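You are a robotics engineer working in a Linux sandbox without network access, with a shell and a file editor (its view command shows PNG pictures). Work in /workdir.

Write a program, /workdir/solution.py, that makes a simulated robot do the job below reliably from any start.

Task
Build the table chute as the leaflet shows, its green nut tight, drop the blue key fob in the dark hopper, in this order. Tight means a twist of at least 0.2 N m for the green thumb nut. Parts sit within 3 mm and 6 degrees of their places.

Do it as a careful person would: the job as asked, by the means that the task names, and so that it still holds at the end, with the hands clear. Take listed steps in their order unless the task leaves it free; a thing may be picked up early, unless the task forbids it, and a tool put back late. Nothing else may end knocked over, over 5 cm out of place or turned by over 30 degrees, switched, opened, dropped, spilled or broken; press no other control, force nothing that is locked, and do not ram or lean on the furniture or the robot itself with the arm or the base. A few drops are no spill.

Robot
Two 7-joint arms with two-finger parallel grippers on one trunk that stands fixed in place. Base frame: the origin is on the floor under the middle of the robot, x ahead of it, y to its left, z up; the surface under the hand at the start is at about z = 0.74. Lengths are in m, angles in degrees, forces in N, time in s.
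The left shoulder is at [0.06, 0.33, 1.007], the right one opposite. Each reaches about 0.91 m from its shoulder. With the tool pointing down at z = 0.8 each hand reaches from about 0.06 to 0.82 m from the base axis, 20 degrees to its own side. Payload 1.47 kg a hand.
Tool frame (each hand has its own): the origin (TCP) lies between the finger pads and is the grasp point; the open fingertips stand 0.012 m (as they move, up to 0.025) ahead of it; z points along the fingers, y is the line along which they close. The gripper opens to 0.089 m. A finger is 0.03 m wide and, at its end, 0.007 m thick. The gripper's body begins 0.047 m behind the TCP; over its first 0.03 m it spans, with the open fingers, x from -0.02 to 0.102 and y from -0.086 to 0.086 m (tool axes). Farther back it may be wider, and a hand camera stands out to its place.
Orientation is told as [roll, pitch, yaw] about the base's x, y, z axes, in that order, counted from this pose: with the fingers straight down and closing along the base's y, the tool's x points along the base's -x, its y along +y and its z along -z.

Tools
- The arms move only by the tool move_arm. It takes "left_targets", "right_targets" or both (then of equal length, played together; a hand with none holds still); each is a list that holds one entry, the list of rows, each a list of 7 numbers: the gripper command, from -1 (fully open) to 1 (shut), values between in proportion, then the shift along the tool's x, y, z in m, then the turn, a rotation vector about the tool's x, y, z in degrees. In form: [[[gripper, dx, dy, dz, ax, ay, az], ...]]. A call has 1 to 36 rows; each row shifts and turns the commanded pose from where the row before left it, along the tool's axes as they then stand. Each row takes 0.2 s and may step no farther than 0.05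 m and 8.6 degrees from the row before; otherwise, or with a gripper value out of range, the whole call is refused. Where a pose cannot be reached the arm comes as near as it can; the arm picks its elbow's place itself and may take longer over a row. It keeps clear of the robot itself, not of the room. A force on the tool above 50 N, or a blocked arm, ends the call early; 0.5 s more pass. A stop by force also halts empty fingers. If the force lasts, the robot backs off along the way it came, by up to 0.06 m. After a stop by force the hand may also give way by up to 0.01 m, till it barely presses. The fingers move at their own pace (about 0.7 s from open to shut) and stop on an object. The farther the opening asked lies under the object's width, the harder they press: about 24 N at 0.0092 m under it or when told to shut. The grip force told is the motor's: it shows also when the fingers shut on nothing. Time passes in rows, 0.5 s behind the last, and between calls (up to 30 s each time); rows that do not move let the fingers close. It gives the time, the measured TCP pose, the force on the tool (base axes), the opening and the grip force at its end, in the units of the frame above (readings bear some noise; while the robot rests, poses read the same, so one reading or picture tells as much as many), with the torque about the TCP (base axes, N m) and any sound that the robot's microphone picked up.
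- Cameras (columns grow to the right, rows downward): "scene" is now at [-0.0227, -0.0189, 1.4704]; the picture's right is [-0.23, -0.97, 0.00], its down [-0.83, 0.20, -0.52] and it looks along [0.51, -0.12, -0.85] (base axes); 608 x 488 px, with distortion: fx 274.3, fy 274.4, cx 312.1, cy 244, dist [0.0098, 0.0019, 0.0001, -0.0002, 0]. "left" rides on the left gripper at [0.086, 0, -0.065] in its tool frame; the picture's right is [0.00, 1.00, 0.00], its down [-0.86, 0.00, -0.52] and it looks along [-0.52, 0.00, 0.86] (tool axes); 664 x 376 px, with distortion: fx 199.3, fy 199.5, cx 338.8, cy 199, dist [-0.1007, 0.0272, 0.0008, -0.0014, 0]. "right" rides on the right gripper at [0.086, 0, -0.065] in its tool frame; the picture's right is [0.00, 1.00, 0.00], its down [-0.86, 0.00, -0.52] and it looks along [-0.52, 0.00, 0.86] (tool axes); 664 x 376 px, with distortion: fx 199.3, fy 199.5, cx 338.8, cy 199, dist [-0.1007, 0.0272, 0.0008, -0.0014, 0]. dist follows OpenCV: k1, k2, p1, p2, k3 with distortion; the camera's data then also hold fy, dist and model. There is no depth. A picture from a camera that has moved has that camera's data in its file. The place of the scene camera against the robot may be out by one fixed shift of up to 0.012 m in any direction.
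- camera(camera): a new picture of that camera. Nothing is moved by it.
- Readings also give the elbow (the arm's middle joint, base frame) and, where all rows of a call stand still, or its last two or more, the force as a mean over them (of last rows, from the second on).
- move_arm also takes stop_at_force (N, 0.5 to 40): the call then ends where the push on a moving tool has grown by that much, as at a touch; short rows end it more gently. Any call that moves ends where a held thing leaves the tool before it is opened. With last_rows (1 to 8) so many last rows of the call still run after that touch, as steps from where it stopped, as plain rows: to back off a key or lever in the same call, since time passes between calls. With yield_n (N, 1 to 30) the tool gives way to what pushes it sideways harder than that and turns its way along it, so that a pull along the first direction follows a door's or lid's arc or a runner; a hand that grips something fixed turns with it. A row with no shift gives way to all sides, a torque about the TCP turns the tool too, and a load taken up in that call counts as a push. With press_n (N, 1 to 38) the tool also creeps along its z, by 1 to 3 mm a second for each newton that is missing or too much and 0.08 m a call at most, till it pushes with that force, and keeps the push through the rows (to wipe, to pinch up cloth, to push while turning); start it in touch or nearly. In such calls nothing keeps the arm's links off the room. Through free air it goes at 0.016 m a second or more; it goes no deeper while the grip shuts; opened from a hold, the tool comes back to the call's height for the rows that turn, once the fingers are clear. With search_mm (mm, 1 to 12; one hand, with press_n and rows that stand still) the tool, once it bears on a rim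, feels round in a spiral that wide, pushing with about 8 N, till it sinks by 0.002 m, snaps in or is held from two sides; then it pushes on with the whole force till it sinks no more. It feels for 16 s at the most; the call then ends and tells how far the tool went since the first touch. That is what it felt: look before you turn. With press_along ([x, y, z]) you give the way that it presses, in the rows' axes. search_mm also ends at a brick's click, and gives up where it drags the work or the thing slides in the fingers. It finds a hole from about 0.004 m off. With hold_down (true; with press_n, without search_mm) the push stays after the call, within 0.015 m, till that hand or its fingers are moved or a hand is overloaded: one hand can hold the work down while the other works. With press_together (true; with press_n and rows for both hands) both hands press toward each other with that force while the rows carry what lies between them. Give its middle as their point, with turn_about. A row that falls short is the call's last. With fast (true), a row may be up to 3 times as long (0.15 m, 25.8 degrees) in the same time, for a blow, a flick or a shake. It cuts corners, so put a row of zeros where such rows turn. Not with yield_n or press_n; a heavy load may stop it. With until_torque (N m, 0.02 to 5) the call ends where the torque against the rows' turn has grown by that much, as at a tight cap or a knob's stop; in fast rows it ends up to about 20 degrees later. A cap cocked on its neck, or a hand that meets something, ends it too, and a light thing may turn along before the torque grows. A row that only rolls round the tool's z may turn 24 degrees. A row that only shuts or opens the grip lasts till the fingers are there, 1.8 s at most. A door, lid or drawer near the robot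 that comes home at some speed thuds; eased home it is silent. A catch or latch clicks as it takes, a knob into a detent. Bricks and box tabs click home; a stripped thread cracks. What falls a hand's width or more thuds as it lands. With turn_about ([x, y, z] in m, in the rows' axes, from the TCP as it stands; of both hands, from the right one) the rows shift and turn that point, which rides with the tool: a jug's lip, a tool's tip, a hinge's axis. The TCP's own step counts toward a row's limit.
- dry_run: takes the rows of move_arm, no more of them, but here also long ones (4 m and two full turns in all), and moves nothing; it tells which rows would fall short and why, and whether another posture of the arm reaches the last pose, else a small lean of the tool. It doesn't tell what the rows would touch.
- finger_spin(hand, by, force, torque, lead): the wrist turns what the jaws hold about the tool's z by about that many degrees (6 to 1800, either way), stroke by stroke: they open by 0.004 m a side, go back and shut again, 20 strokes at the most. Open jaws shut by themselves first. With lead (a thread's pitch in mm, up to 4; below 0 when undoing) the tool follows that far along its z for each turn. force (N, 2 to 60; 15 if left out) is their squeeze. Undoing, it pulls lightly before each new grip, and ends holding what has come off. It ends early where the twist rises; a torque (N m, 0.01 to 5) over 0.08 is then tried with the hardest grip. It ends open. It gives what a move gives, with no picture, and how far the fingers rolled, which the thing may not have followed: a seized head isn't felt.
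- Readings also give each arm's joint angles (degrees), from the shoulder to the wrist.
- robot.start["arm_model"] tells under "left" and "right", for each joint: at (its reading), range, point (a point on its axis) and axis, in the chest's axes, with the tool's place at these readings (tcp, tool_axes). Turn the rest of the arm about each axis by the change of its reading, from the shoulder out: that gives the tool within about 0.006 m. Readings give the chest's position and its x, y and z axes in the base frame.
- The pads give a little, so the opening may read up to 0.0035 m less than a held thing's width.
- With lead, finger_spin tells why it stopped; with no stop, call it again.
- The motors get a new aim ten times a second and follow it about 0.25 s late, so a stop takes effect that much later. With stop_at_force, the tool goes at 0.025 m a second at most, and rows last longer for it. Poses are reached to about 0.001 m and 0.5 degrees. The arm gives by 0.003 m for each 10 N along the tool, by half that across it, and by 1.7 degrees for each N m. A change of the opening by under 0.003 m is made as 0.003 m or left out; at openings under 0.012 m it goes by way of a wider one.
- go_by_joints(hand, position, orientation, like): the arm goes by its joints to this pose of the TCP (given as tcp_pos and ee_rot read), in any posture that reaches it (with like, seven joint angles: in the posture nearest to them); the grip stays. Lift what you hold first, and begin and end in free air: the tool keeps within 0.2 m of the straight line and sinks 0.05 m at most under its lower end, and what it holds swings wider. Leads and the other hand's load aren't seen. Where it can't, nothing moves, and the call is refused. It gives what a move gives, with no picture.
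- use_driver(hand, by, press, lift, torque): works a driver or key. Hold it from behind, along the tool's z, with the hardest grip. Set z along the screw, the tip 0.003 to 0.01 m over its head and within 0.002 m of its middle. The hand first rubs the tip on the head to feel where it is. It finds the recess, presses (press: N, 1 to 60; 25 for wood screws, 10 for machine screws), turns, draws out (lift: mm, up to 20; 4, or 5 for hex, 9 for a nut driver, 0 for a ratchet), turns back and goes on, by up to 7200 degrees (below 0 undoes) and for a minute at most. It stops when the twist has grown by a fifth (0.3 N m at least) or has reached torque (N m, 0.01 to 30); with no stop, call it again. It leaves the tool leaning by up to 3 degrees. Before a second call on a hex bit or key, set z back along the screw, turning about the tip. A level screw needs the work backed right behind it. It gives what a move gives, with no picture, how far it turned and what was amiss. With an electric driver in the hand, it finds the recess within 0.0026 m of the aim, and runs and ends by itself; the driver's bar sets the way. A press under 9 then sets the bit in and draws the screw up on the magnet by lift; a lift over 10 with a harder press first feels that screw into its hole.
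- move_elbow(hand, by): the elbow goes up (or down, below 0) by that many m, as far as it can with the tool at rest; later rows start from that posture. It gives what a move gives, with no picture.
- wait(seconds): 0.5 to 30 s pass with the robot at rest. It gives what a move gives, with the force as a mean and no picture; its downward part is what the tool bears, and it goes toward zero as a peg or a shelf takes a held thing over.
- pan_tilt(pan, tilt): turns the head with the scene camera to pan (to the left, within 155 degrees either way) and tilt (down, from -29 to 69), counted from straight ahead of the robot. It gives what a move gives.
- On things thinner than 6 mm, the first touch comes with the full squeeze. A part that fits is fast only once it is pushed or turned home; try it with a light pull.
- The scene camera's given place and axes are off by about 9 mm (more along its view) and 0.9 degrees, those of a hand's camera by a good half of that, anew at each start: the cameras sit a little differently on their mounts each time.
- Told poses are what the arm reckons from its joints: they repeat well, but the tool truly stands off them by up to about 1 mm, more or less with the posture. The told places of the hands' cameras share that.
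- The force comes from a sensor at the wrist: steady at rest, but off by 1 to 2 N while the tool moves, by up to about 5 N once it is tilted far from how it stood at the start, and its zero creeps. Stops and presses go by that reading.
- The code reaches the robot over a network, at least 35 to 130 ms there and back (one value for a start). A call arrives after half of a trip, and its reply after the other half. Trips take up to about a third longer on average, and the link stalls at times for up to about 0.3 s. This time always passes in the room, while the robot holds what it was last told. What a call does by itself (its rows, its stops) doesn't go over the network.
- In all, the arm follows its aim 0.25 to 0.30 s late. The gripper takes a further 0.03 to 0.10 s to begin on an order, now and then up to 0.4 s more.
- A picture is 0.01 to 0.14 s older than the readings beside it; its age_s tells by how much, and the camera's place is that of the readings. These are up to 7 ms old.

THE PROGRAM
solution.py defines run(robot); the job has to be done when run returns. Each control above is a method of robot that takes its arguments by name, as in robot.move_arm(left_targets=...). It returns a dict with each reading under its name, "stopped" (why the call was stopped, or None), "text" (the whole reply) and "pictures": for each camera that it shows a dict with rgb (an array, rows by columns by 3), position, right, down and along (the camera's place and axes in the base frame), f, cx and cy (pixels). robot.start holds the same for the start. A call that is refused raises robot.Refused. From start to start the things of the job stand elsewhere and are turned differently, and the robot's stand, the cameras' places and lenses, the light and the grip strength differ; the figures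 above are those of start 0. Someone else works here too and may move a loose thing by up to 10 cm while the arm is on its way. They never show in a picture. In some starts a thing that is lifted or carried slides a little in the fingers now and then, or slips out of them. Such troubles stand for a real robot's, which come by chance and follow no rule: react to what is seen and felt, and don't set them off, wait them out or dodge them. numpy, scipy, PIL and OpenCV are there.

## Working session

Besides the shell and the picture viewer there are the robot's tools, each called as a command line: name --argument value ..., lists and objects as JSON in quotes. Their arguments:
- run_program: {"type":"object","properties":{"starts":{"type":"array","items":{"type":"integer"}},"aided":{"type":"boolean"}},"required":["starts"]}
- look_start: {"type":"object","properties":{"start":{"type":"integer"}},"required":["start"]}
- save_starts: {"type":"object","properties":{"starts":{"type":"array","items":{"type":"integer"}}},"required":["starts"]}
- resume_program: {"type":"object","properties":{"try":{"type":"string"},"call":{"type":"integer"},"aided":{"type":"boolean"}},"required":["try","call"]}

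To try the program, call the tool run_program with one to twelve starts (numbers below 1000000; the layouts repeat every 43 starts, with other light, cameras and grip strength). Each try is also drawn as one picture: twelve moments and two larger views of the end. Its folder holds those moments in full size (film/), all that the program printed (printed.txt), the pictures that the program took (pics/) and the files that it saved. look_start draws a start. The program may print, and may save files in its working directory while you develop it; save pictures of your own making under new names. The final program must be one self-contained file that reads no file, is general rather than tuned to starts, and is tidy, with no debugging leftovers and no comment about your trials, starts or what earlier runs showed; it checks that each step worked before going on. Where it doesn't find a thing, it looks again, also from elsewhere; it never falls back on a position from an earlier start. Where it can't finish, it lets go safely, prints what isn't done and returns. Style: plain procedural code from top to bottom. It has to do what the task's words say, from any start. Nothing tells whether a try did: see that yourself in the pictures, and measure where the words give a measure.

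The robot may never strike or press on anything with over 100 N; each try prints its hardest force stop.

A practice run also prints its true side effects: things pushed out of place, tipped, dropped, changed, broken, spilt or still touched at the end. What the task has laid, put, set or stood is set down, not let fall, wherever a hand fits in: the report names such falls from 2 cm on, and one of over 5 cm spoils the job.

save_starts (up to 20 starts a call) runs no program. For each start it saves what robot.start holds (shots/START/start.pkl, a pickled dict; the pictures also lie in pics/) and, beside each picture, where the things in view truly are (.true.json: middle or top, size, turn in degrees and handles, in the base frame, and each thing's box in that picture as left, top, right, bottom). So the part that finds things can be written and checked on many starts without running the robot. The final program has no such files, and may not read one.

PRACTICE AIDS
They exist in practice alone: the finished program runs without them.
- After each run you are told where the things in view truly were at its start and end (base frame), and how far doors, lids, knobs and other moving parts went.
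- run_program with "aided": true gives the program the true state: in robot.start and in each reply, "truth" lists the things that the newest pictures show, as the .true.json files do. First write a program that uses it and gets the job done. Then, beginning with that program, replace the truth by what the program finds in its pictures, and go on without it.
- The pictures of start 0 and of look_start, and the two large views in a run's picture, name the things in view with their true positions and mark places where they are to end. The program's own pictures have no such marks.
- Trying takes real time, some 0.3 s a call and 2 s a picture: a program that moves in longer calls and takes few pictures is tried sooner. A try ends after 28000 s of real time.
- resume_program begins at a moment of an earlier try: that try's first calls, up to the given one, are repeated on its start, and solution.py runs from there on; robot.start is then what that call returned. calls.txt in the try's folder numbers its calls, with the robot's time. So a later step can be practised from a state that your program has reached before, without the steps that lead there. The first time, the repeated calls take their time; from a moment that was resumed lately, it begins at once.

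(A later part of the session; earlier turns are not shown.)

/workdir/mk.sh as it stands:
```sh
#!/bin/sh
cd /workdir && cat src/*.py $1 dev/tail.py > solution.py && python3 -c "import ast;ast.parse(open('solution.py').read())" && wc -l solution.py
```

```bash
cd /workdir; ./mk.sh; grep -v "go_by_joints\|\.look" runs/036_start1034/dev.txt | cut -c1-200 | awk '$1<=125' | grep -v "stop_at_force': 6}\|move_arm . [0-9]*   \[" | head -70
```

```text
2271 solution.py
   0  624.9    = in_the_way None  
   0  624.9  = next_move <SHOVE nut right c5.4 tilt 55 by [40.  0.  0.]>  cpu121
   0  624.9  shove  <SHOVE nut right c5.4 tilt 55 by [40.  0.  0.]>
   6  665.6    .move_arm r 4 {'stop_at_force': 4}  [534.4 -55.9 783. ] F [-0.6 -1.3  2.7]  w0.0   
   7  669.7    .move_arm r 5 {'press_n': 5}  [535.  -55.9 782.8] F [-0.5 -0.7  4.4]  w0.0   
   8  671.3    #MOVED green thumb nut [0.518, -0.047, 0.756] 158.0 -> [0.538, -0.045, 0.755] 155.0 180
   8  671.3    .move_arm r 2 {'stop_at_force': 10}  [574.6 -56.6 780.4] F [-0.4 -1.1  0.1]  w0.0   
   9  673.7    .move_arm r 4 {'stop_at_force': 8}  [ 579.4 -103.1  828. ] F [-0.4 -0.8  0.1]  w0.0   
   9  679.3  = shove lost  
   9  679.3  search_for  nut
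  27  709.7      = find_again True  cpu4
  27  709.7    = search_near True true [538. -45. 755.] tilt 180 err [-0.2  2.  -0.5] tilt 0 cpu5
  27  709.7  = search_for True  cpu5
  27  709.7    = in_the_way None  
  27  709.7  = next_move <nut right c12.9 w27 tilt 40/40 cam -30/105 open 47/47> TABLE [390.7 125.3 740. ]  cpu12
  27  709.7  take  <nut right c12.9 w27 tilt 40/40 cam -30/105 open 47/47> TABLE [390.7 125.3 740. ]
  33  737.1    = follow True  nut[-2.7  0.5  0.   0.   0.  -0. ] sup 0.79 
  34  737.1    .move_arm r 3 {'stop_at_force': 5}  [564.  -59.3 809.8] F [ 0.  -0.7 -0.1]  w47.2   
  35  739.8    = follow True  nut[ 0.1 -0.5  0.   0.   0.  -0. ] sup 0.67 
  36  739.8    .move_arm r 3 {'stop_at_force': 5}  [542.5 -46.7 779.1] F [ 0.  -0.6  0.1]  w47.2   
  38  743.5    .move_arm r 2 {'stop_at_force': 15}  [542.  -46.4 819. ] F [-0.3 -0.6 -0.2] M-0.07 nut 155.0 0.795 w27.2   
  39  746.7  = take held  
  39  746.7  put  <nut right c12.9 w27 tilt 40/40 cam -30/105 open 47/47> TABLE [390.7 125.3 740. ]
  49  760.9    = has_slid False  held[ 0.4 -0.   0.   0.  -0.   0. ] 
  50  760.9    .move_arm r 2 {'stop_at_force': 4}  [389.7 132.3 780.9] F [ 0.1 -0.7 -0.2] M0.00 nut -70.0 0.757 w27.2   
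  51  762.7    .move_arm r 7 {'stop_at_force': 4}  [389.3 132.5 771.2] F [ 0.3 -0.7  0.1] M-0.01 nut -70.0 0.747 w27.2 row 6: touch  
  54  766.5    .move_arm r 3 {'stop_at_force': 8}  [389.5 132.6 850.8] F [ 0.2 -0.7 -0.2]  w47.2   
  54  770.5  = put again  cpu1
  54  770.5  = next_move <nut right c3.1 w27 tilt 0/0 cam 60/30 open 47/47>  cpu12
  54  770.5  take  <nut right c3.1 w27 tilt 0/0 cam 60/30 open 47/47>
  60  790.3    = follow True  nut[-0.6  4.4 -0.   0.   0.  -0. ] sup 0.83 
  61  790.3    .move_arm r 3 {'stop_at_force': 5}  [390.1 129.7 810. ] F [-0.2 -0.9  0. ]  w47.2   
  62  792.9    = follow True  nut[ 0.3  0.  -0.  -0.   0.  -0. ] sup 0.74 
  63  792.9    .move_arm r 3 {'stop_at_force': 5}  [390.5 129.2 768.9] F [-0.2 -1.   0.2]  w47.2   
  65  796.6    .move_arm r 2 {'stop_at_force': 15}  [390.9 129.2 809.8] F [-0.2 -0.9  0. ] M-0.01 nut -70.0 0.788 w26.7   
  66  799.8  = take held  
  66  799.8  put  <nut right c3.1 w27 tilt 0/0 cam -75/30 open 47/47>
  72  808.1    = has_slid False  held[-0.4 -0.3 -0.   0.   0.   0. ] 
  72  808.1    = plate_offset [-0.2  1.   0. ] y-0  
  73  808.1      .move_arm r 2 {'stop_at_force': 4}  [ 572.8   13.8 1020.1] F [-0.1 -0.7  0.2] M0.00 nut -100.0 0.998 w26.7   
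  74  809.6      .move_arm r 8 {'stop_at_force': 4}  [ 572.9   13.3 1013.8] F [-0.3 -1.3  0.4] M0.00 nut -100.0 0.991 w26.7 row 5: touch  
  75  811.2      .move_arm r 4 {'stop_at_force': 3}  [ 572.7   14.  1019. ] F [-0.2 -0.6 -0.3] M-0.01 nut -100.0 0.997 w26.7   
  76  812.6      .move_arm r 4 {'stop_at_force': 4}  [ 573.2   13.9 1013.9] F [ 0.  -0.7  0.6] M0.00 nut -100.0 0.992 w26.7   
  77  814.0      .move_arm r 5 {'press_n': 8, 'search_mm': 4}  [ 572.2   11.7 1005.3] F [-0.1 -0.7  1. ] M-0.01 nut -101.0 0.983 w26.7 row 5: it sank and bears again, or is held from two sides  {'the 
  78  818.4      .move_arm r 4 {'stop_at_force': 3}  [ 572.3   11.6 1010.7] F [-0.2 -0.7 -0.1] M-0.01 nut -101.0 0.988 w26.7   
  79  819.8      .move_arm r 4 {'stop_at_force': 4}  [ 572.1   11.8 1005.9] F [ 0.  -0.7  0. ] M0.00 nut -101.0 0.984 w26.7   
  79  821.2    = start_thread False  
  80  821.2    .move_arm r 2 {'stop_at_force': 15}  [ 572.    11.7 1026.4] F [-0.3 -0.9  0.2] M-0.01 nut -101.0 1.004 w26.7   
  80  822.8    = goal_for_held <nut right c0.3 w27 tilt 180/0 cam -105/-75 open 47/47> TABLE [345.7 -34.7 753. ]  
  84  829.7    #SLID green thumb nut [ 0.7  1.4 20.7] gravity [0. 0. 1.] tilt 180 180
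  85  832.2    #SLID green thumb nut [  1.5   1.5 280.6] gravity [0. 0. 1.] tilt 180 180
  86  835.2  = put lost  cpu1
  86  835.2  search_for  nut
 100  858.1      = find_again True  
 100  858.1    = search_near True true [345. -36. 747.] tilt 180 err [ 0.6  1.7 -0.5] tilt 0 
 100  858.1  = search_for True  
 100  858.1  = next_move <nut right c3.0 w27 tilt 0/0 cam 75/150 open 47/47>  cpu14
 100  858.1  take  <nut right c3.0 w27 tilt 0/0 cam 75/150 open 47/47>
 106  882.2    = follow True  nut[ 0.1 -0.7 -0.  -0.   0.   0. ] sup 0.70 
 107  882.2    .move_arm r 3 {'stop_at_force': 5}  [345.5 -35.2 809.3] F [ 0.  -1.   0.2]  w46.8   
 108  884.7    = follow True  nut[ 0.   0.1 -0.   0.   0.  -0. ] sup 0.65 
 109  884.7    .move_arm r 3 {'stop_at_force': 5}  [345.6 -34.9 769.8] F [ 0.  -0.9  0.3]  w46.8   
 111  888.5    .move_arm r 2 {'stop_at_force': 15}  [345.7 -34.9 809.7] F [-0.2 -1.   0. ] M-0.02 nut 151.0 0.787 w26.5   
 112  891.7  = take held  
 112  891.7  put  <nut right c3.0 w27 tilt 0/0 cam 75/150 open 47/47>
 114  894.0    #SLID green thumb nut [ -98.4 -103.4  296.8] gravity [0. 0. 1.] tilt 180 51
 115  895.7    #SLID green thumb nut [14.1 16.6 16. ] gravity [-0.  0.  1.] tilt 51 0
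 115  896.5  = put lost  
 115  896.5  search_for  nut
```

```bash
cd /workdir; awk '($1>=80 && $1<=86) || ($1>=110 && $1<=175)' runs/036_start1034/dev.txt | grep -v "\.look" | cut -c1-250 | awk '$1<=116 || /=|#|take|put/' | head -60
```

```text
  80  821.2    .move_arm r 2 {'stop_at_force': 15}  [ 572.    11.7 1026.4] F [-0.3 -0.9  0.2] M-0.01 nut -101.0 1.004 w26.7   
  80  822.8    = goal_for_held <nut right c0.3 w27 tilt 180/0 cam -105/-75 open 47/47> TABLE [345.7 -34.7 753. ]  
  81  822.8    .move_arm r 2   [ 572.1   11.3 1067.4] F [-0.2 -1.   0.1] M-0.01 nut -101.0 1.045 w26.7   
  82  824.6    .go_by_joints r   dt3.1 dq116 off2 [ 345.7  -35.4 1069.4] F [-0.2 -0.9 -0.3] M-0.01 nut 154.0 1.048 w26.7   
  83  827.7    .move_arm r 7   [345.8 -35.7 829.5] F [-0.3 -0.8  0. ] M-0.01 nut 154.0 0.808 w26.7   
  84  829.7    #SLID green thumb nut [ 0.7  1.4 20.7] gravity [0. 0. 1.] tilt 180 180
  84  829.7    .move_arm r 2 {'stop_at_force': 6}  [345.6 -35.8 789.5] F [-0.1 -1.1  0.2] M0.00 nut 152.0 0.747 w0.0 row 2: the held thing left the tool  
  85  832.2    #SLID green thumb nut [  1.5   1.5 280.6] gravity [0. 0. 1.] tilt 180 180
  85  832.2    .move_arm r 8   [ 346.   -35.2 1070.1] F [-0.1 -1.  -0.1] M-0.01 nut 152.0 0.747 w0.0   
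  86  834.4    .move_arm r 1   [ 345.9  -35.1 1069.9] F [-0.2 -0.7 -0.1] M0.00 nut 152.0 0.747 w0.0   
  86  835.2  = put lost  cpu1
  86  835.2  search_for  nut
 110  887.2    .move_arm r 1   [346.  -35.  769.9] F [-0.3 -1.   0.2]  w26.5   
 111  888.5    .move_arm r 2 {'stop_at_force': 15}  [345.7 -34.9 809.7] F [-0.2 -1.   0. ] M-0.02 nut 151.0 0.787 w26.5   
 112  890.9    .move_arm r 1   [345.6 -35.  809.4] F [ 0.  -1.2  0.1] M-0.02 nut 151.0 0.787 w26.5   
 112  891.7  = take held  
 112  891.7  put  <nut right c3.0 w27 tilt 0/0 cam 75/150 open 47/47>
 113  891.7    .move_arm r 7   [ 345.9  -35.4 1049.8] F [-0.2 -1.1  0. ] M-0.01 nut 151.0 1.027 w26.5   
 114  894.0    #SLID green thumb nut [ -98.4 -103.4  296.8] gravity [0. 0. 1.] tilt 180 51
 114  894.0    .go_by_joints r   dt1.7 dq84 off51 [ 446.    -2.1 1078.9] F [ 0.7 -1.9 -1.3] M-0.02 nut 137.0 0.761 w0.0 stopped: the held thing left the tool  {'heard': 'thud, thud', 'stopped (right hand)': 'the held thing left the tool; the commande
 115  895.7    #SLID green thumb nut [14.1 16.6 16. ] gravity [-0.  0.  1.] tilt 51 0
 115  895.7    .move_arm r 1   [ 443.5   -1.1 1082.1] F [-0.2 -1.1  0.4] M-0.01 nut 129.0 0.747 w0.0   
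 115  896.5  = put lost  
 115  896.5  search_for  nut
 116  896.5      .move_arm r 1   [ 443.4   -1.1 1082. ] F [-0.2 -1.4  0.3]  w88.8   
 130  922.0      = find_again True  
 130  922.0    = search_near True true [ 382. -108.  747.] tilt 0 err [ 0.2  1.7 -0.5] tilt 0 cpu1
 130  922.0  = search_for True  cpu1
 130  922.0  = next_move <nut right c3.2 w27 tilt 0/0 cam -180/30 open 47/47>  cpu21
 130  922.0  take  <nut right c3.2 w27 tilt 0/0 cam -180/30 open 47/47>
 136  952.0    = follow True  nut[-0.1 -0.9 -0.   0.  -0.   0. ] sup 0.84 
 138  954.5    = follow True  nut[ 0.5 -0.2 -0.   0.  -0.   0. ] sup 0.82 
 142  961.5  = take held  
 142  961.5  put  <nut right c3.2 w27 tilt 0/0 cam 180/30 open 47/47>
 148  972.9    = has_slid False  held[-0.1 -0.4  0.   0.   0.  -0. ] 
 148  972.9    = plate_offset [-0.3  0.7  0. ] y-0  
 152  978.0    = start_thread True  
```

run_program --starts '[1040,1041,1042,1043,1044,1045,1046,1047,1048,1049]'

```text
start 1040: the program ran to its end; ended at 843 s after 422 calls; force stops 0; side effects: none; picture: runs/037_start1040/film.png
truly, at the start (base frame, m): short pillar middle [0.649, 0.04, 0.773], turned 153.0 degrees; low slide section middle [0.453, 0.25, 0.774], turned -107.0 degrees; medium pillar middle [0.591, 0.361, 0.797], turned -101.0 degrees; medium slide section middle [0.355, 0.246, 0.777], turned -64.0 degrees; tall pillar middle [0.602, 0.42, 0.818], turned -101.0 degrees; high-walled slide section middle [0.342, 0.027, 0.781], turned -126.0 degrees; dark hopper middle [0.486, -0.416, 0.762], turned 161.0 degrees; green sign middle [0.334, -0.366, 0.763], turned -84.0 degrees; orange dish guard middle [0.572, -0.24, 0.749], turned -172.0 degrees; green thumb nut middle [0.645, -0.236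, 0.747], turned 146.0 degrees; blue key fob middle [0.32, -0.224, 0.755], turned -84.0 degrees; dark hopper top [0.495, -0.389, 0.754], turned 161.0 degrees; clear dish middle [0.49, -0.116, 0.772], turned -90.0 degrees; print board middle [0.327, -0.298, 0.751], turned -84.0 degrees
truly, at the end (base frame, m): low slide section middle [0.49, -0.028, 0.834], turned -90.0 degrees; medium pillar middle [0.49, 0.046, 0.799], turned -90.0 degrees; medium slide section middle [0.49, 0.039, 0.873], turned -90.0 degrees; tall pillar middle [0.49, 0.113, 0.82], turned 180.0 degrees; high-walled slide section middle [0.49, 0.108, 0.92], turned -90.0 degrees; dark hopper middle [0.519, 0.112, 0.984], turned -90.0 degrees; green sign middle [0.442, 0.046, 0.765], turned 90.0 degrees; orange dish guard middle [0.49, -0.196, 0.793], turned -180.0 degrees; green thumb nut middle [0.572, 0.112, 0.983], turned -173.0 degrees; blue key fob middle [0.488, -0.144, 0.756], turned 6.0 degrees; dark hopper top [0.49, 0.112, 0.976], turned -90.0 degrees

start 1041: the program ran to its end; ended at 1016 s after 532 calls; force stops 0; side effects: none; picture: runs/037_start1041/film.png
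truly, at the start (base frame, m): short pillar middle [0.497, 0.283, 0.773], turned 87.0 degrees; low slide section middle [0.66, 0.132, 0.774], turned -77.0 degrees; medium pillar middle [0.765, 0.28, 0.797], turned -99.0 degrees; medium slide section middle [0.615, 0.258, 0.777], turned -88.0 degrees; tall pillar middle [0.774, 0.34, 0.818], turned -99.0 degrees; high-walled slide section middle [0.774, 0.102, 0.781], turned -17.0 degrees; dark hopper middle [0.719, -0.335, 0.762], turned -50.0 degrees; green sign middle [0.495, -0.445, 0.763], turned -84.0 degrees; orange dish guard middle [0.556, -0.38, 0.748], turned -89.0 degrees; green thumb nut middle [0.741, -0.504, 0.747], turned 172.0 degrees; blue key fob middle [0.48, -0.303, 0.755], turned -84.0 degrees; dark hopper top [0.697, -0.353, 0.754], turned -50.0 degrees
truly, at the end (base frame, m): low slide section middle [0.641, -0.128, 0.834], turned -90.0 degrees; medium pillar middle [0.64, -0.054, 0.799], turned 180.0 degrees; medium slide section middle [0.64, -0.061, 0.873], turned -90.0 degrees; tall pillar middle [0.64, 0.013, 0.82], turned -90.0 degrees; high-walled slide section middle [0.64, 0.007, 0.92], turned -90.0 degrees; dark hopper middle [0.669, 0.012, 0.984], turned -90.0 degrees; green sign middle [0.592, -0.054, 0.765], turned 91.0 degrees; orange dish guard middle [0.64, -0.296, 0.793], turned -180.0 degrees; green thumb nut middle [0.722, 0.012, 0.983], turned -133.0 degrees; blue key fob middle [0.705, -0.368, 0.743], turned 10.0 degrees; dark hopper top [0.64, 0.012, 0.976], turned -90.0 degrees

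start 1042: the program ran to its end; ended at 1018 s after 495 calls; force stops 0; side effects: none; picture: runs/037_start1042/film.png
truly, at the start (base frame, m): short pillar middle [0.703, 0.349, 0.773], turned -112.0 degrees; low slide section middle [0.389, 0.185, 0.774], turned -100.0 degrees; medium pillar middle [0.507, 0.31, 0.797], turned -95.0 degrees; medium slide section middle [0.349, 0.379, 0.777], turned -93.0 degrees; tall pillar middle [0.511, 0.37, 0.818], turned -95.0 degrees; high-walled slide section middle [0.314, 0.083, 0.781], turned -168.0 degrees; dark hopper middle [0.533, -0.304, 0.762], turned -128.0 degrees; green sign middle [0.29, -0.307, 0.763], turned -94.0 degrees; orange dish guard middle [0.347, -0.261, 0.748], turned -11.0 degrees; green thumb nut middle [0.318, -0.422, 0.747], turned -60.0 degrees; blue key fob middle [0.299, -0.165, 0.755], turned -94.0 degrees; dark hopper top [0.511, -0.287, 0.754], turned -128.0 degrees; clear dish middle [0.44, -0.115, 0.772], turned -92.0 degrees
truly, at the end (base frame, m): low slide section middle [0.441, -0.027, 0.834], turned -90.0 degrees; medium pillar middle [0.44, 0.046, 0.799], turned -90.0 degrees; medium slide section middle [0.44, 0.039, 0.873], turned -90.0 degrees; tall pillar middle [0.44, 0.113, 0.82], turned 90.0 degrees; high-walled slide section middle [0.44, 0.108, 0.92], turned -90.0 degrees; dark hopper middle [0.469, 0.112, 0.984], turned -90.0 degrees; green sign middle [0.392, 0.046, 0.765], turned 90.0 degrees; orange dish guard middle [0.44, -0.196, 0.793], turned -180.0 degrees; green thumb nut middle [0.522, 0.112, 0.983], turned -89.0 degrees; blue key fob middle [0.455, -0.123, 0.756], turned -105.0 degrees; dark hopper top [0.44, 0.112,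 0.976], turned -90.0 degrees

start 1043: the program ran to its end; ended at 1085 s after 504 calls; force stops 0; side effects: none; picture: runs/037_start1043/film.png
truly, at the start (base frame, m): short pillar middle [0.726, 0.399, 0.75], turned -80.0 degrees; low slide section middle [0.57, 0.264, 0.774], turned -84.0 degrees; medium pillar middle [0.663, 0.356, 0.797], turned -88.0 degrees; medium slide section middle [0.336, 0.309, 0.777], turned -64.0 degrees; tall pillar middle [0.66, 0.416, 0.818], turned -88.0 degrees; high-walled slide section middle [0.346, 0.482, 0.781], turned 108.0 degrees; dark hopper middle [0.573, -0.226, 0.762], turned 171.0 degrees; green sign middle [0.323, -0.293, 0.763], turned -104.0 degrees; orange dish guard middle [0.391, -0.251, 0.748], turned -60.0 degrees; green thumb nut middle [0.481, -0.308, 0.747], turned -6.0 degrees; blue key fob middle [0.358, -0.154, 0.755], turned -104.0 degrees; dark hopper top [0.577, -0.199, 0.754], turned 171.0 degrees; print board middle [0.339, -0.227, 0.751], turned -104.0 degrees
truly, at the end (base frame, m): low slide section middle [0.491, 0.022, 0.834], turned -90.0 degrees; medium pillar middle [0.49, 0.096, 0.799], turned 90.0 degrees; medium slide section middle [0.49, 0.09, 0.873], turned -90.0 degrees; tall pillar middle [0.49, 0.163, 0.82], turned -180.0 degrees; high-walled slide section middle [0.49, 0.158, 0.92], turned -90.0 degrees; dark hopper middle [0.519, 0.163, 0.984], turned -90.0 degrees; green sign middle [0.442, 0.097, 0.765], turned 90.0 degrees; orange dish guard middle [0.49, -0.144, 0.793], turned -180.0 degrees; green thumb nut middle [0.572, 0.162, 0.983], turned 151.0 degrees; blue key fob middle [0.495, -0.034, 0.751], turned -64.0 degrees; dark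 hopper top [0.49, 0.163, 0.976], turned -90.0 degrees

start 1044: the program ran to its end; ended at 1114 s after 614 calls; force stops 0; side effects: none; picture: runs/037_start1044/film.png
truly, at the start (base frame, m): short pillar middle [0.462, 0.064, 0.773], turned -98.0 degrees; low slide section middle [0.638, 0.195, 0.774], turned -121.0 degrees; medium pillar middle [0.768, 0.224, 0.797], turned -92.0 degrees; medium slide section middle [0.584, 0.331, 0.777], turned -73.0 degrees; tall pillar middle [0.77, 0.284, 0.818], turned -92.0 degrees; high-walled slide section middle [0.506, -0.088, 0.781], turned 179.0 degrees; dark hopper middle [0.635, -0.322, 0.762], turned -83.0 degrees; green sign middle [0.496, -0.349, 0.763], turned -88.0 degrees; orange dish guard middle [0.703, -0.512, 0.745], turned -128.0 degrees; green thumb nut middle [0.523, -0.494, 0.747], turned 125.0 degrees; blue key fob middle [0.49, -0.206, 0.755], turned -88.0 degrees; dark hopper top [0.607, -0.326, 0.754], turned -83.0 degrees
truly, at the end (base frame, m): short pillar middle [0.64, -0.071, 0.781], turned -91.0 degrees; low slide section middle [0.64, -0.077, 0.834], turned -90.0 degrees; medium pillar middle [0.64, -0.004, 0.799], turned -90.0 degrees; medium slide section middle [0.64, -0.011, 0.873], turned -90.0 degrees; tall pillar middle [0.64, 0.063, 0.82], turned -90.0 degrees; high-walled slide section middle [0.64, 0.058, 0.92], turned -90.0 degrees; dark hopper middle [0.669, 0.062, 0.984], turned -91.0 degrees; green sign middle [0.592, -0.003, 0.765], turned 90.0 degrees; orange dish guard middle [0.64, -0.246, 0.793], turned -180.0 degrees; green thumb nut middle [0.722, 0.062, 0.983], turned -139.0 degrees; blue key fob middle [0.635, -0.19, 0.756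], turned -41.0 degrees; dark hopper top [0.64, 0.063, 0.976], turned -91.0 degrees

start 1045: the program ran to its end; ended at 985 s after 478 calls; force stops 0; side effects: none; picture: runs/037_start1045/film.png
truly, at the start (base frame, m): short pillar middle [0.426, 0.363, 0.773], turned -82.0 degrees; low slide section middle [0.468, 0.154, 0.774], turned -51.0 degrees; medium pillar middle [0.613, 0.34, 0.797], turned -76.0 degrees; medium slide section middle [0.325, 0.212, 0.777], turned -87.0 degrees; tall pillar middle [0.599, 0.398, 0.818], turned -76.0 degrees; high-walled slide section middle [0.696, 0.083, 0.781], turned 48.0 degrees; dark hopper middle [0.529, -0.31, 0.762], turned -70.0 degrees; green sign middle [0.348, -0.437, 0.763], turned -89.0 degrees; orange dish guard middle [0.453, -0.437, 0.745], turned 73.0 degrees; green thumb nut middle [0.594, -0.464, 0.747], turned 167.0 degrees; blue key fob middle [0.344, -0.294, 0.755], turned -89.0 degrees; dark hopper top [0.502, -0.32, 0.754], turned -70.0 degrees; print board middle [0.346, -0.369, 0.751], turned -89.0 degrees; clear dish middle [0.362, -0.021, 0.769], turned 40.0 degrees
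truly, at the end (base frame, m): low slide section middle [0.49, -0.078, 0.834], turned -90.0 degrees; medium pillar middle [0.49, -0.004, 0.799], turned -90.0 degrees; medium slide section middle [0.49, -0.01, 0.873], turned -90.0 degrees; tall pillar middle [0.49, 0.063, 0.82], turned 90.0 degrees; high-walled slide section middle [0.49, 0.058, 0.92], turned -90.0 degrees; dark hopper middle [0.519, 0.062, 0.984], turned -90.0 degrees; green sign middle [0.442, -0.003, 0.765], turned 90.0 degrees; orange dish guard middle [0.49, -0.244, 0.793], turned -180.0 degrees; green thumb nut middle [0.572, 0.062, 0.983], turned -81.0 degrees; blue key fob middle [0.501, -0.188, 0.751], turned -102.0 degrees; dark hopper top [0.49, 0.062, 0.976], turned -90.0 degrees; print board middle [0.34, -0.369, 0.751], turned -96.0 degrees

start 1046: the program ran to its end; ended at 1093 s after 540 calls; force stops 0; side effects: none; picture: runs/037_start1046/film.png
truly, at the start (base frame, m): short pillar middle [0.905, 0.316, 0.773], turned -125.0 degrees; low slide section middle [0.683, 0.239, 0.774], turned -92.0 degrees; medium pillar middle [0.699, 0.425, 0.797], turned -103.0 degrees; medium slide section middle [0.498, 0.413, 0.777], turned -74.0 degrees; tall pillar middle [0.712, 0.484, 0.818], turned -103.0 degrees; high-walled slide section middle [0.512, 0.268, 0.781], turned -44.0 degrees; dark hopper middle [0.646, -0.295, 0.762], turned -11.0 degrees; green sign middle [0.469, -0.248, 0.763], turned -97.0 degrees; orange dish guard middle [0.771, -0.275, 0.745], turned -143.0 degrees; green thumb nut middle [0.686, -0.443, 0.747], turned -28.0 degrees; blue key fob middle [0.487, -0.106, 0.755], turned -97.0 degrees; dark hopper top [0.64, -0.322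, 0.754], turned -11.0 degrees; print board middle [0.478, -0.181, 0.751], turned -97.0 degrees
truly, at the end (base frame, m): short pillar middle [0.64, 0.029, 0.781], turned -180.0 degrees; low slide section middle [0.641, 0.022, 0.834], turned -90.0 degrees; medium pillar middle [0.64, 0.096, 0.799], turned -90.0 degrees; medium slide section middle [0.64, 0.089, 0.873], turned -90.0 degrees; tall pillar middle [0.64, 0.163, 0.82], turned 90.0 degrees; high-walled slide section middle [0.64, 0.158, 0.92], turned -90.0 degrees; dark hopper middle [0.669, 0.162, 0.984], turned -90.0 degrees; green sign middle [0.592, 0.097, 0.765], turned 90.0 degrees; orange dish guard middle [0.64, -0.144, 0.793], turned -180.0 degrees; green thumb nut middle [0.722, 0.162, 0.983], turned -15.0 degrees; blue key fob middle [0.682, -0.08, 0.756], turned 167.0 degrees; dark hopper top [0.64, 0.163, 0.976], turned -90.0 degrees

start 1047: the program ran to its end; ended at 983 s after 480 calls; force stops 0; side effects: none; picture: runs/037_start1047/film.png
truly, at the start (base frame, m): short pillar middle [0.511, -0.079, 0.781], turned 168.0 degrees; low slide section middle [0.516, 0.137, 0.774], turned -93.0 degrees; medium pillar middle [0.614, 0.147, 0.797], turned -81.0 degrees; medium slide section middle [0.443, 0.245, 0.777], turned -80.0 degrees; tall pillar middle [0.604, 0.206, 0.818], turned -81.0 degrees; high-walled slide section middle [0.422, 0.098, 0.781], turned 66.0 degrees; dark hopper middle [0.546, -0.444, 0.762], turned 101.0 degrees; green sign middle [0.384, -0.445, 0.763], turned -90.0 degrees; orange dish guard middle [0.457, -0.57, 0.745], turned -33.0 degrees; green thumb nut middle [0.637, -0.539, 0.747], turned -145.0 degrees; blue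 key fob middle [0.385, -0.302, 0.755], turned -90.0 degrees; dark hopper top [0.574, -0.439, 0.754], turned 101.0 degrees; clear dish middle [0.395, -0.126, 0.769], turned -6.0 degrees; pillar board middle [0.614, 0.147, 0.751], turned -81.0 degrees; print board middle [0.385, -0.377, 0.751], turned -90.0 degrees
truly, at the end (base frame, m): short pillar middle [0.54, -0.171, 0.781], turned -90.0 degrees; low slide section middle [0.541, -0.178, 0.834], turned -90.0 degrees; medium pillar middle [0.54, -0.104, 0.799], turned -90.0 degrees; medium slide section middle [0.541, -0.11, 0.873], turned -90.0 degrees; tall pillar middle [0.54, -0.037, 0.82], turned -180.0 degrees; high-walled slide section middle [0.54, -0.042, 0.92], turned -90.0 degrees; dark hopper middle [0.569, -0.038, 0.984], turned -90.0 degrees; green sign middle [0.492, -0.104, 0.765], turned 90.0 degrees; orange dish guard middle [0.54, -0.345, 0.793], turned -180.0 degrees; green thumb nut middle [0.622, -0.038, 0.983], turned 56.0 degrees; blue key fob middle [0.589, -0.319, 0.755], turned -151.0 degrees; dark hopper top [0.54, -0.037, 0.976], turned -90.0 degrees; print board middle [0.385, -0.377, 0.751], turned -90.0 degrees

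start 1048: the program ran to its end; ended at 1865 s after 988 calls; force stops 0; side effects: none; picture: runs/037_start1048/film.png
truly, at the start (base frame, m): short pillar middle [0.5, 0.165, 0.773], turned -114.0 degrees; low slide section middle [0.433, 0.172, 0.774], turned -78.0 degrees; medium pillar middle [0.54, 0.313, 0.797], turned -85.0 degrees; medium slide section middle [0.448, 0.318, 0.777], turned -95.0 degrees; tall pillar middle [0.536, 0.373, 0.818], turned -85.0 degrees; high-walled slide section middle [0.586, 0.129, 0.781], turned -115.0 degrees; dark hopper middle [0.443, -0.391, 0.762], turned -7.0 degrees; green sign middle [0.307, -0.33, 0.763], turned -87.0 degrees; orange dish guard middle [0.588, -0.467, 0.745], turned 90.0 degrees; green thumb nut middle [0.349, -0.459, 0.747], turned -92.0 degrees; blue key fob middle [0.299, -0.188, 0.755], turned -87.0 degrees; dark hopper top [0.439, -0.419, 0.754], turned -7.0 degrees; print board middle [0.303, -0.263, 0.751], turned -87.0 degrees; chute leaflet middle [0.659, -0.159, 0.873], turned -78.0 degrees; clear dish middle [0.297, -0.029, 0.769], turned 45.0 degrees
truly, at the end (base frame, m): low slide section middle [0.44, -0.077, 0.834], turned -90.0 degrees; medium pillar middle [0.44, -0.004, 0.799], turned -90.0 degrees; medium slide section middle [0.44, -0.01, 0.873], turned -90.0 degrees; tall pillar middle [0.44, 0.063, 0.82], turned 0.0 degrees; high-walled slide section middle [0.44, 0.058, 0.92], turned -90.0 degrees; dark hopper middle [0.468, 0.063, 0.984], turned -90.0 degrees; green sign middle [0.392, -0.003, 0.765], turned -90.0 degrees; orange dish guard middle [0.44, -0.246, 0.793], turned -180.0 degrees; green thumb nut middle [0.522, 0.062, 0.983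], turned 34.0 degrees; blue key fob middle [0.448, -0.212, 0.751], turned -132.0 degrees; dark hopper top [0.44, 0.063, 0.976], turned -90.0 degrees

start 1049: the program ran to its end; ended at 891 s after 469 calls; force stops 0; side effects: none; picture: runs/037_start1049/film.png
truly, at the start (base frame, m): short pillar middle [0.414, 0.143, 0.773], turned 35.0 degrees; low slide section middle [0.51, 0.157, 0.774], turned -67.0 degrees; medium pillar middle [0.676, 0.289, 0.797], turned -103.0 degrees; medium slide section middle [0.54, 0.355, 0.777], turned -59.0 degrees; tall pillar middle [0.689, 0.347, 0.818], turned -103.0 degrees; high-walled slide section middle [0.419, 0.322, 0.781], turned -134.0 degrees; dark hopper middle [0.667, -0.396, 0.762], turned 67.0 degrees; green sign middle [0.419, -0.427, 0.763], turned -92.0 degrees; orange dish guard middle [0.651, -0.19, 0.752], turned -125.0 degrees; green thumb nut middle [0.51, -0.434, 0.747], turned 67.0 degrees; blue key fob middle [0.424, -0.284, 0.755], turned -92.0 degrees; dark hopper top [0.693, -0.407, 0.754], turned 67.0 degrees; clear dish middle [0.442, -0.024, 0.768], turned 123.0 degrees
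truly, at the end (base frame, m): low slide section middle [0.591, -0.078, 0.834], turned -90.0 degrees; medium pillar middle [0.59, -0.004, 0.799], turned -90.0 degrees; medium slide section middle [0.59, -0.011, 0.873], turned -90.0 degrees; tall pillar middle [0.59, 0.063, 0.82], turned 90.0 degrees; high-walled slide section middle [0.59, 0.058, 0.92], turned -90.0 degrees; dark hopper middle [0.618, 0.062, 0.984], turned -91.0 degrees; green sign middle [0.542, -0.004, 0.765], turned 90.0 degrees; orange dish guard middle [0.59, -0.246, 0.793], turned -180.0 degrees; green thumb nut middle [0.672, 0.062, 0.983], turned -114.0 degrees; blue key fob middle [0.624, -0.163, 0.751], turned 27.0 degrees; dark hopper top [0.59, 0.063, 0.976], turned -91.0 degrees
```

```bash
cd /workdir; N=16 python3 dev/sum.py 037 130
```

```text
037_start1040 calls 422 t 842.7 aim 1.1 1.0 2.3 1.7 2.5 2.3 0.4 0.9 0.5 nut True M?
  163 = has_slid True
  165 = has_slid True held[ 0.1 -0.4 2.2 -0. -2.8 0. ] cpu2
  165 = goal_for_held <medium section left c0.1 w56 tilt 3/3 cam -180/90 open 76/76>
037_start1041 calls 532 t 1016.1 aim 1.4 1.3 1.3 1.5 1.5 1.1 1.2 0.4 0.4 nut True M?
  78 = follow False sup 0.34
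  78 = take lost
  88 = search_near True true [0 0 0] tilt None err [764.5 280.4 797. ] tilt 0 cpu23
  124 !REFUSED go_by_joints it found no way there; nothing moved 125 128
  186 = has_slid True
  188 = has_slid True held[-3.1 0.9 14.3 -0. 0.2 0. ] cpu2
  188 = goal_for_held <medium section left c0.2 w56 tilt 10/10 cam 0/-90 open 76/76>
  431 = next_move <SHOVE dish right c0.1 tilt 0 by [-27.8 3. 0. ]> cpu99
  431 shove <SHOVE dish right c0.1 tilt 0 by [-27.8 3. 0. ]>
  531 = search_near True true [0 0 0] tilt None err [ 704.9 -368.9 742.8] tilt 90 cpu9
037_start1042 calls 495 t 1018.4 aim 0.6 0.6 1.6 2.2 2.5 1.9 1.3 3.6 0.6 nut True M?
  141 = has_slid True
  143 = has_slid True held[ 0.6 0.2 4.3 0. 2.3 -0. ] cpu1
  143 = goal_for_held <low section left c0.1 w56 tilt 2/2 cam -0/-90 open 76/76>
  219 = has_slid True cpu1
  221 = has_slid True held[ 0.5 -0.3 2.1 -0. -2. -0. ] cpu3
  221 = goal_for_held <hopper right c0.5 w32 tilt 2/2 cam -90/-135 open 52/52> TABLE [ 426.6 -515.9 740. ]
  232 = put again cpu6
  400 .go_by_joints r dt3.2 dq121 off6 [ 354.6 39.4 1118.9] F [-0.3 0.9 1.3] w0.0 stopped: the held thing left the tool {heard: thud
  417 = search_near True true [0 0 0] tilt None err [297.2 39.8 742.4] tilt 90 cpu5
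  417 = next_move <sign left c17.4 w60 tilt 0/0 cam 173/90 open 80/80> TABLE [280.7 40.7 742.4] cpu9
  440 = put again cpu2
037_start1043 calls 504 t 1085.0 aim 0.2 0.4 2.1 1.4 2.1 2.1 1.0 1.1 8.0! 0.1 nut True M?
  20 = find_the_rest None [short pillar] cpu67
  48 = find_the_rest None [short pillar] cpu26
  90 = next_move <short pillar left c10.7 w20 tilt 0/0 cam 10/0 open 40/40> TABLE [281.9 -25.7 749.9] cpu26
  113 = put again
  137 = sits_home False sup 0.78
  426 = next_move <SHOVE dish right c0.1 tilt 0 by [-25.9 10.7 0. ]> cpu83
  426 shove <SHOVE dish right c0.1 tilt 0 by [-25.9 10.7 0. ]>
  435 = follow False sup 0.37
  456 = feel_home False seated-aim [-6.4 -4.8 10.8] seated-global [-5.6 -3.8 10.8]
  457 = goal_for_held <sign right c3.9 w60 tilt 20/20 cam 90/180 open 80/80>
037_start1044 calls 614 t 1113.5 aim 1.1 1.6 2.6 3.8 2.1 0.6 0.2 0.8 1.0 nut True M?
  77 = follow False sup 0.28
  77 = take lost
  88 = search_near True true [0 0 0] tilt None err [767.9 225.1 797. ] tilt 0 cpu25
  157 .move_arm l 2 {stop_at_force: 6} [639.8 -72.4 896. ] F [0.5 0. 0.2] w56.0 row 1: touch
  160 = has_slid True
  162 = has_slid True held[-6.7 0.5 31.5 -0. -5. 0. ] cpu2
  162 = goal_for_held <low section left c0.2 w56 tilt 15/15 cam 0/-90 open 76/76>
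  171 .move_arm l 8 {stop_at_force: 5} [640.7 -70.5 897.1] F [ 0.5 -0.1 0. ] w56.0 row 4: touch
  173 .move_arm l 8 {stop_at_force: 5} [640.9 -72.3 897. ] F [0.6 0.1 0.2] w56.0 row 4: touch
  175 .move_arm l 8 {stop_at_force: 5} [641.5 -70.3 896.6] F [0.4 0.1 0.2] w56.0 row 3: touch
  177 .move_arm l 8 {stop_at_force: 5} [641.1 -72.6 896.4] F [0.7 0.3 0.7] w56.0 row 4: touch
  179 .move_arm l 8 {stop_at_force: 5} [640.5 -71.4 896.3] F [ 0.5 -0.1 0.3] w56.0 row 4: touch
  181 .move_arm l 8 {stop_at_force: 5} [640.7 -70.6 896.3] F [0.3 0.1 0.7] w56.0 row 5: touch
  183 .move_arm l 8 {stop_at_force: 5} [640.4 -72.7 896.3] F [0.5 0.2 0.8] w56.0 row 4: touch
  185 .move_arm l 8 {stop_at_force: 5} [643. -70.7 895.9] F [0.4 0.1 0.1] w56.0 row 4: touch
  187 .move_arm l 8 {stop_at_force: 5} [638.9 -71.2 896.3] F [0.2 0. 0.6] w56.0 row 5: touch
  ...
  330 = search_near True true [0 0 0] tilt None err [449. -7.6 746.5] tilt 0 cpu2
  565 = has_slid True
  567 = has_slid True held[ 1.1 -0.2 4.3 -0. -0.6 0. ]
  567 = goal_for_held <sign right c0.6 w60 tilt 19/19 cam 90/180 open 80/80>
037_start1045 calls 478 t 984.6 aim 0.8 0.7 1.8 1.8 2.0 2.4 1.4 0.1 7.5 0.8 nut True M?
  337 = next_move <SHOVE dish right c0.1 tilt 0 by [-27.4 -5.6 0. ]> cpu91
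  337 shove <SHOVE dish right c0.1 tilt 0 by [-27.4 -5.6 0. ]>
  371 = sits_home False sup 0.38
  389 = sits_home False sup 0.40
  407 = search_near True true [0 0 0] tilt None err [454.2 -5.8 765. ] tilt 0 cpu11
  415 = take again
  432 = has_slid True
  434 = goal_for_held <sign left c2.0 w60 tilt 30/30 cam 90/-180 open 80/80>
037_start1046 calls 540 t 1093.0 aim 4.1 0.7 2.0 0.9 1.0 1.1 0.8 1.7 0.1 nut True M?
  64 = has_slid True
  66 = has_slid True held[ 1.6 -0. 2.2 -0. 5.3 0. ]
  66 = goal_for_held <short pillar left c2.2 w20 tilt 45/45 cam -90/-90 open 40/40>
  146 = has_slid True
  148 = has_slid True held[ 0.2 -0.3 1.9 -0. -2.4 -0. ] cpu2
  148 = goal_for_held <low section left c0.1 w56 tilt 2/2 cam 180/90 open 76/76>
  176 = has_slid True
  178 = has_slid True held[ 0.5 -0.6 5. -0. -3.7 -0. ] cpu2
  178 = goal_for_held <medium section left c0.1 w56 tilt 4/4 cam 180/90 open 76/76>
  204 = has_slid True
  206 = has_slid True held[-1.8 -0.7 7.2 -0. -3.9 -0. ] cpu2
  206 = goal_for_held <high section left c0.1 w56 tilt 4/4 cam 180/90 open 76/76>
  218 = next_move <hopper right c7.3 w32 tilt 0/0 cam 79/-90 open 52/52> TABLE [465.6 102.8 740. ] cpu10
  234 = has_slid True
  236 = has_slid True held[-0.4 -0.3 4.8 -0. 3.8 0. ] cpu2
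  236 = goal_for_held <hopper right c0.5 w32 tilt 4/4 cam 90/-90 open 52/52> TABLE [465.6 102.8 740. ]
  ...
  302 .go_by_joints r dt2.2 dq153 off95 [ 661.4 -210.3 910.2] F [0. 5.6 1.9] M-0.01 nut None 0 w0.0 stopped: the held thing left the
  310 = search_near True true [0 0 0] tilt None err [ 634. -289.2 746.5] tilt 0 cpu1
  310 = next_move <nut right c9.8 w27 tilt 0/0 cam 90/-45 open 47/47> TABLE [465.6 54.7 740. ] cpu38
  330 = put again cpu1
037_start1047 calls 480 t 982.9 aim 1.7 0.8 1.5 1.0 2.9 0.9 2.8 1.1 1.4 nut True M?
  20 = find_the_rest None [short pillar] cpu68
  139 .move_arm l 2 {stop_at_force: 6} [ 540.9 -173.7 891.7] F [ 0.5 -0.4 0.2] w55.9 row 1: touch
  142 = goal_for_held <low section left c0.0 w56 tilt 0/0 cam -180/-45 open 76/76> TABLE [574.9 334.3 740. ]
  146 .move_arm l 2 {stop_at_force: 6} [574.5 334.5 818.6] F [ 0.1 -0.3 0.6] w55.9 row 2: touch
  149 = has_slid True
  151 = has_slid True held[-0.6 0.4 26.6 0. 0.8 0. ] cpu2
  151 = goal_for_held <low section left c0.0 w56 tilt 1/1 cam -180/-45 open 76/76> TABLE [574.9 334.3 740. ]
  159 = put again cpu6
  174 = has_slid True
  176 = has_slid True held[-0.5 0.5 5.6 0. 2.4 -0. ] cpu1
  176 = goal_for_held <low section left c0.0 w56 tilt 2/2 cam -0/-45 open 76/76> TABLE [574.9 334.3 740. ]
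  182 = has_slid True
  187 = put again cpu5
  223 .go_by_joints l dt1.9 dq83 off33 [ 534.3 36.2 1024.9] F [-1.1 -5.3 -0.1] w0.0 stopped: the held thing left the tool {heard: th
  235 = search_near True true [0 0 0] tilt None err [538.1 60.6 777.6] tilt 0 cpu31
  274 = has_slid True cpu2
  ...
  274 = has_slid True cpu2
  276 = has_slid True held[-0.4 0.2 5.3 0. 2.4 -0. ] cpu3
  276 = goal_for_held <high section left c0.1 w56 tilt 2/2 cam -0/-90 open 76/76>
  284 .move_arm l 9 {stop_at_force: 5} [540.1 -45. 959.8] F [0.6 0. 0.7] w55.9 row 9: touch
037_start1048 calls 988 t 1864.7 aim 0.9 1.6 2.8 3.5 3.6 2.9 0.7 0.9 1.1 nut True M?
  137 = has_slid True
  139 = has_slid True held[ 0.7 0.3 3.8 -0. -3.6 0. ] cpu2
  139 = goal_for_held <low section left c0.1 w56 tilt 6/6 cam -180/90 open 76/76>
  208 .move_arm r 2 {stop_at_force: 15} [ 450.5 -338.8 802.7] F [-0.4 -1.6 -0.3] w0.0 row 1: the held thing left the tool
  209 = take lost
  219 = search_near True true [0 0 0] tilt None err [ 444.6 -392.7 762. ] tilt 0 cpu29
  253 .go_by_joints r dt1.8 dq109 off69 [ 529.8 -327. 962.2] F [-1.4 4.8 0.5] M0.02 nut None 0 w0.0 stopped: the held thing left the
  261 = search_near True true [0 0 0] tilt None err [ 536. -294.2 746.5] tilt 0 cpu1
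  283 = start_thread False
  284 = goal_for_held None
  302 = search_near True true [0 0 0] tilt None err [521.7 62.1 983.1] tilt 179 cpu1
  302 = next_move <nut left c3.9 w27 tilt 1/0 cam 88/-150 open 39/47> TABLE [354.9 174.3 753. ] cpu192
  323 = put again cpu1
  323 = next_move <nut left c3.0 w27 tilt 0/0 cam -0/-90 open 47/47> TABLE [354.9 174.3 753. ] cpu84
  346 = put again cpu1
  346 = next_move <nut left c46.0 w27 tilt 60/30 cam 45/45 open 47/47> TABLE [554.6 159.5 759.6] cpu112
  ...
  925 = put again cpu2
  942 = has_slid True
  944 = has_slid True held[ 1.6 -0.2 4.5 -0. -2.4 0. ]
  944 = goal_for_held <sign left c1.0 w60 tilt 18/18 cam -90/-180 open 80/80>
037_start1049 calls 469 t 891.4 aim 0.7 0.6 1.9 1.2 1.8 1.3 0.7 0.4 0.3 nut True M?
  190 .move_arm l 9 {stop_at_force: 5} [590. 55.8 955.2] F [-0.2 0. 1. ] w55.9 row 9: touch
```

```bash
cd /workdir; grep -v "\.go_by_joints r   dt[0-9.]* dq[0-9]* off[0-9] \|\.go_by_joints l   dt[0-9.]* dq[0-9]* off[0-9] \|\.look\|\.move_arm\|= follow True\|in_the_way None\|park True\|plate_offset\|has_slid False\|= take held\|  put  <\|  take  <\|search_for\|find_again True" runs/037_start1048/dev.txt | awk '$1>=250' | cut -c1-170 | head -70
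```

```text
 253  511.5    .go_by_joints r   dt1.8 dq109 off69 [ 529.8 -327.   962.2] F [-1.4  4.8  0.5] M0.02 nut None 0 w0.0 stopped: the held thing left the tool  {'heard': 'thud'
 254  514.2  = put lost  
 261  524.8    = search_near True true [0 0 0] tilt None err [ 536.  -294.2  746.5] tilt 0 cpu1
 261  524.8  = next_move <nut right c3.1 w27 tilt 0/0 cam -30/165 open 47/47>  cpu11
 283  575.3    = start_thread False  
 284  577.0    = goal_for_held None  
 288  585.5  = put lost  cpu2
 302  608.8    = search_near True true [0 0 0] tilt None err [521.7  62.1 983.1] tilt 179 cpu1
 302  608.8  = next_move <nut left c3.9 w27 tilt 1/0 cam 88/-150 open 39/47> TABLE [354.9 174.3 753. ]  cpu192
 323  678.9  = put again  cpu1
 323  678.9  = next_move <nut left c3.0 w27 tilt 0/0 cam -0/-90 open 47/47> TABLE [354.9 174.3 753. ]  cpu84
 346  750.6  = put again  cpu1
 346  750.6  = next_move <nut left c46.0 w27 tilt 60/30 cam 45/45 open 47/47> TABLE [554.6 159.5 759.6]  cpu112
 369  823.7  = put lost  cpu1
 382  841.6      .go_by_joints l   dt2.4 dq84 off10 [ 489.1  119.5 1049.6] F [ 0.3  0.1 -0.2]  w89.0   
 383  844.0    = search_near True true [0 0 0] tilt None err [549.7 154.7 752.6] tilt 91 
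 383  844.0  = next_move <nut left c46.5 w27 tilt 24/57 cam -139/-144 open 47/47> TABLE [613.9 118.9 751.1]  cpu38
 406  910.2  = put lost  
 424  938.2    = search_near True true [0 0 0] tilt None err [616.8 122.6 746.5] tilt 0 cpu1
 424  938.2  = next_move <nut left c5.8 w27 tilt 20/20 cam -30/-45 open 47/47>  cpu12
 449  992.7    = start_thread True  
 449  992.7    tighten  <nut left c5.8 w27 tilt 20/20 cam -30/-45 open 47/47>
 760 1409.1      = creep_round (0.220,0.232)  
 773 1423.2      = creep_round (0.207,0.272)  
 786 1437.7      = creep_round (0.174,0.235)  
 786 1437.7    = tighten True  cpu1
 790 1443.8    = sits_home True  sup 0.67 
 790 1443.8  = put home  cpu3
 790 1443.8  = next_move <guard right c5.6 w58 tilt 32/50 cam 1/90 open 78/78>  cpu3
 805 1474.2    = has_slid True  
 807 1475.8    = has_slid True  held[-2.6  0.3  3.4  0.   3.3  0. ] 
 807 1475.8    = goal_for_held <guard right c2.3 w58 tilt 47/47 cam 90/90 open 78/78>  
 813 1485.5    = feel_home True seated-aim [ 0.5  0.8 -0.2] seated-global [ 0.2  0.7 -0.2] 
 817 1492.0    = sits_home True  sup 0.86 
 817 1492.0  = put home  cpu2
 817 1492.0    = in_the_way dish  cpu1
 817 1492.0  = next_move <SHOVE dish left c0.2 tilt 0 by [-27.1  -7.    0. ]>  cpu58
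 817 1492.0  shove  <SHOVE dish left c0.2 tilt 0 by [-27.1  -7.    0. ]>
 827 1547.9    = follow False  sup 0.39 
 827 1547.9  = shove again  
 827 1547.9  = next_move <sign right c4.5 w60 tilt 20/20 cam 3/-180 open 80/80>  cpu3
 842 1576.1    .go_by_joints r   dt1.4 dq120 off110 [ 346.9 -303.8  886.4] F [-0.7  0.7  0.6]  w0.0 stopped: the held thing left the tool  {'stopped (right hand)': 'the h
 843 1578.3  = put lost  
 852 1591.0    = search_near True true [0 0 0] tilt None err [ 348.9 -330.4  747.1] tilt 103 cpu3
 852 1591.0  = next_move <sign right c16.0 w60 tilt 4/10 cam -6/-0 open 80/80> TABLE [322.8 194.2 748.4]  cpu22
 857 1622.6    = follow False  sup 0.12 
 857 1622.6  = take lost  
 867 1636.0    = search_near True true [0 0 0] tilt None err [ 410.8 -358.6  742.4] tilt 90 cpu3
 867 1636.0    = in_the_way dish  
 867 1636.0  = next_move <sign right c19.5 w60 tilt 30/60 cam 12/45 open 80/80> TABLE [339.8 194.2 740. ]  cpu3
 881 1664.9  = put lost  
 900 1695.1    = search_near True true [0 0 0] tilt None err [331.8 185.7 742.4] tilt 90 cpu3
 900 1695.1    = in_the_way dish  
 900 1695.1  = next_move <sign left c16.2 w60 tilt 40/50 cam 45/-90 open 80/80> TABLE [550.  154.9 740. ]  cpu11
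 915 1735.1    = has_slid True  
 917 1736.6    = goal_for_held <sign left c2.8 w60 tilt 50/50 cam 90/-90 open 80/80> TABLE [550.  154.9 740. ]  
 925 1750.1  = put again  cpu2
 925 1750.1  = next_move <sign left c3.8 w60 tilt 20/20 cam 90/-180 open 80/80>  cpu3
 942 1786.7    = has_slid True  
 944 1788.3    = has_slid True  held[ 1.6 -0.2  4.5 -0.  -2.4  0. ] 
 944 1788.3    = goal_for_held <sign left c1.0 w60 tilt 18/18 cam -90/-180 open 80/80>  
 950 1797.7    = feel_home True seated-aim [ 0.5 -1.  -0.3] seated-global [ 0.3 -1.1 -0.3] 
 954 1803.8    = sits_home True  sup 0.87 
 954 1803.8  = put home  cpu2
 954 1803.8  = next_move <fob left c1.8 w6 tilt 0/0 cam -87/-90 open 26/26>  cpu2
 984 1856.3      .go_by_joints r   dt2.6 dq78 off72 [ 505.9 -191.8  960.5] F [-1.5 -0.3  0. ]  w89.0   
 987 1861.6    = comes_down True  
 987 1861.6  = put home  cpu1
```

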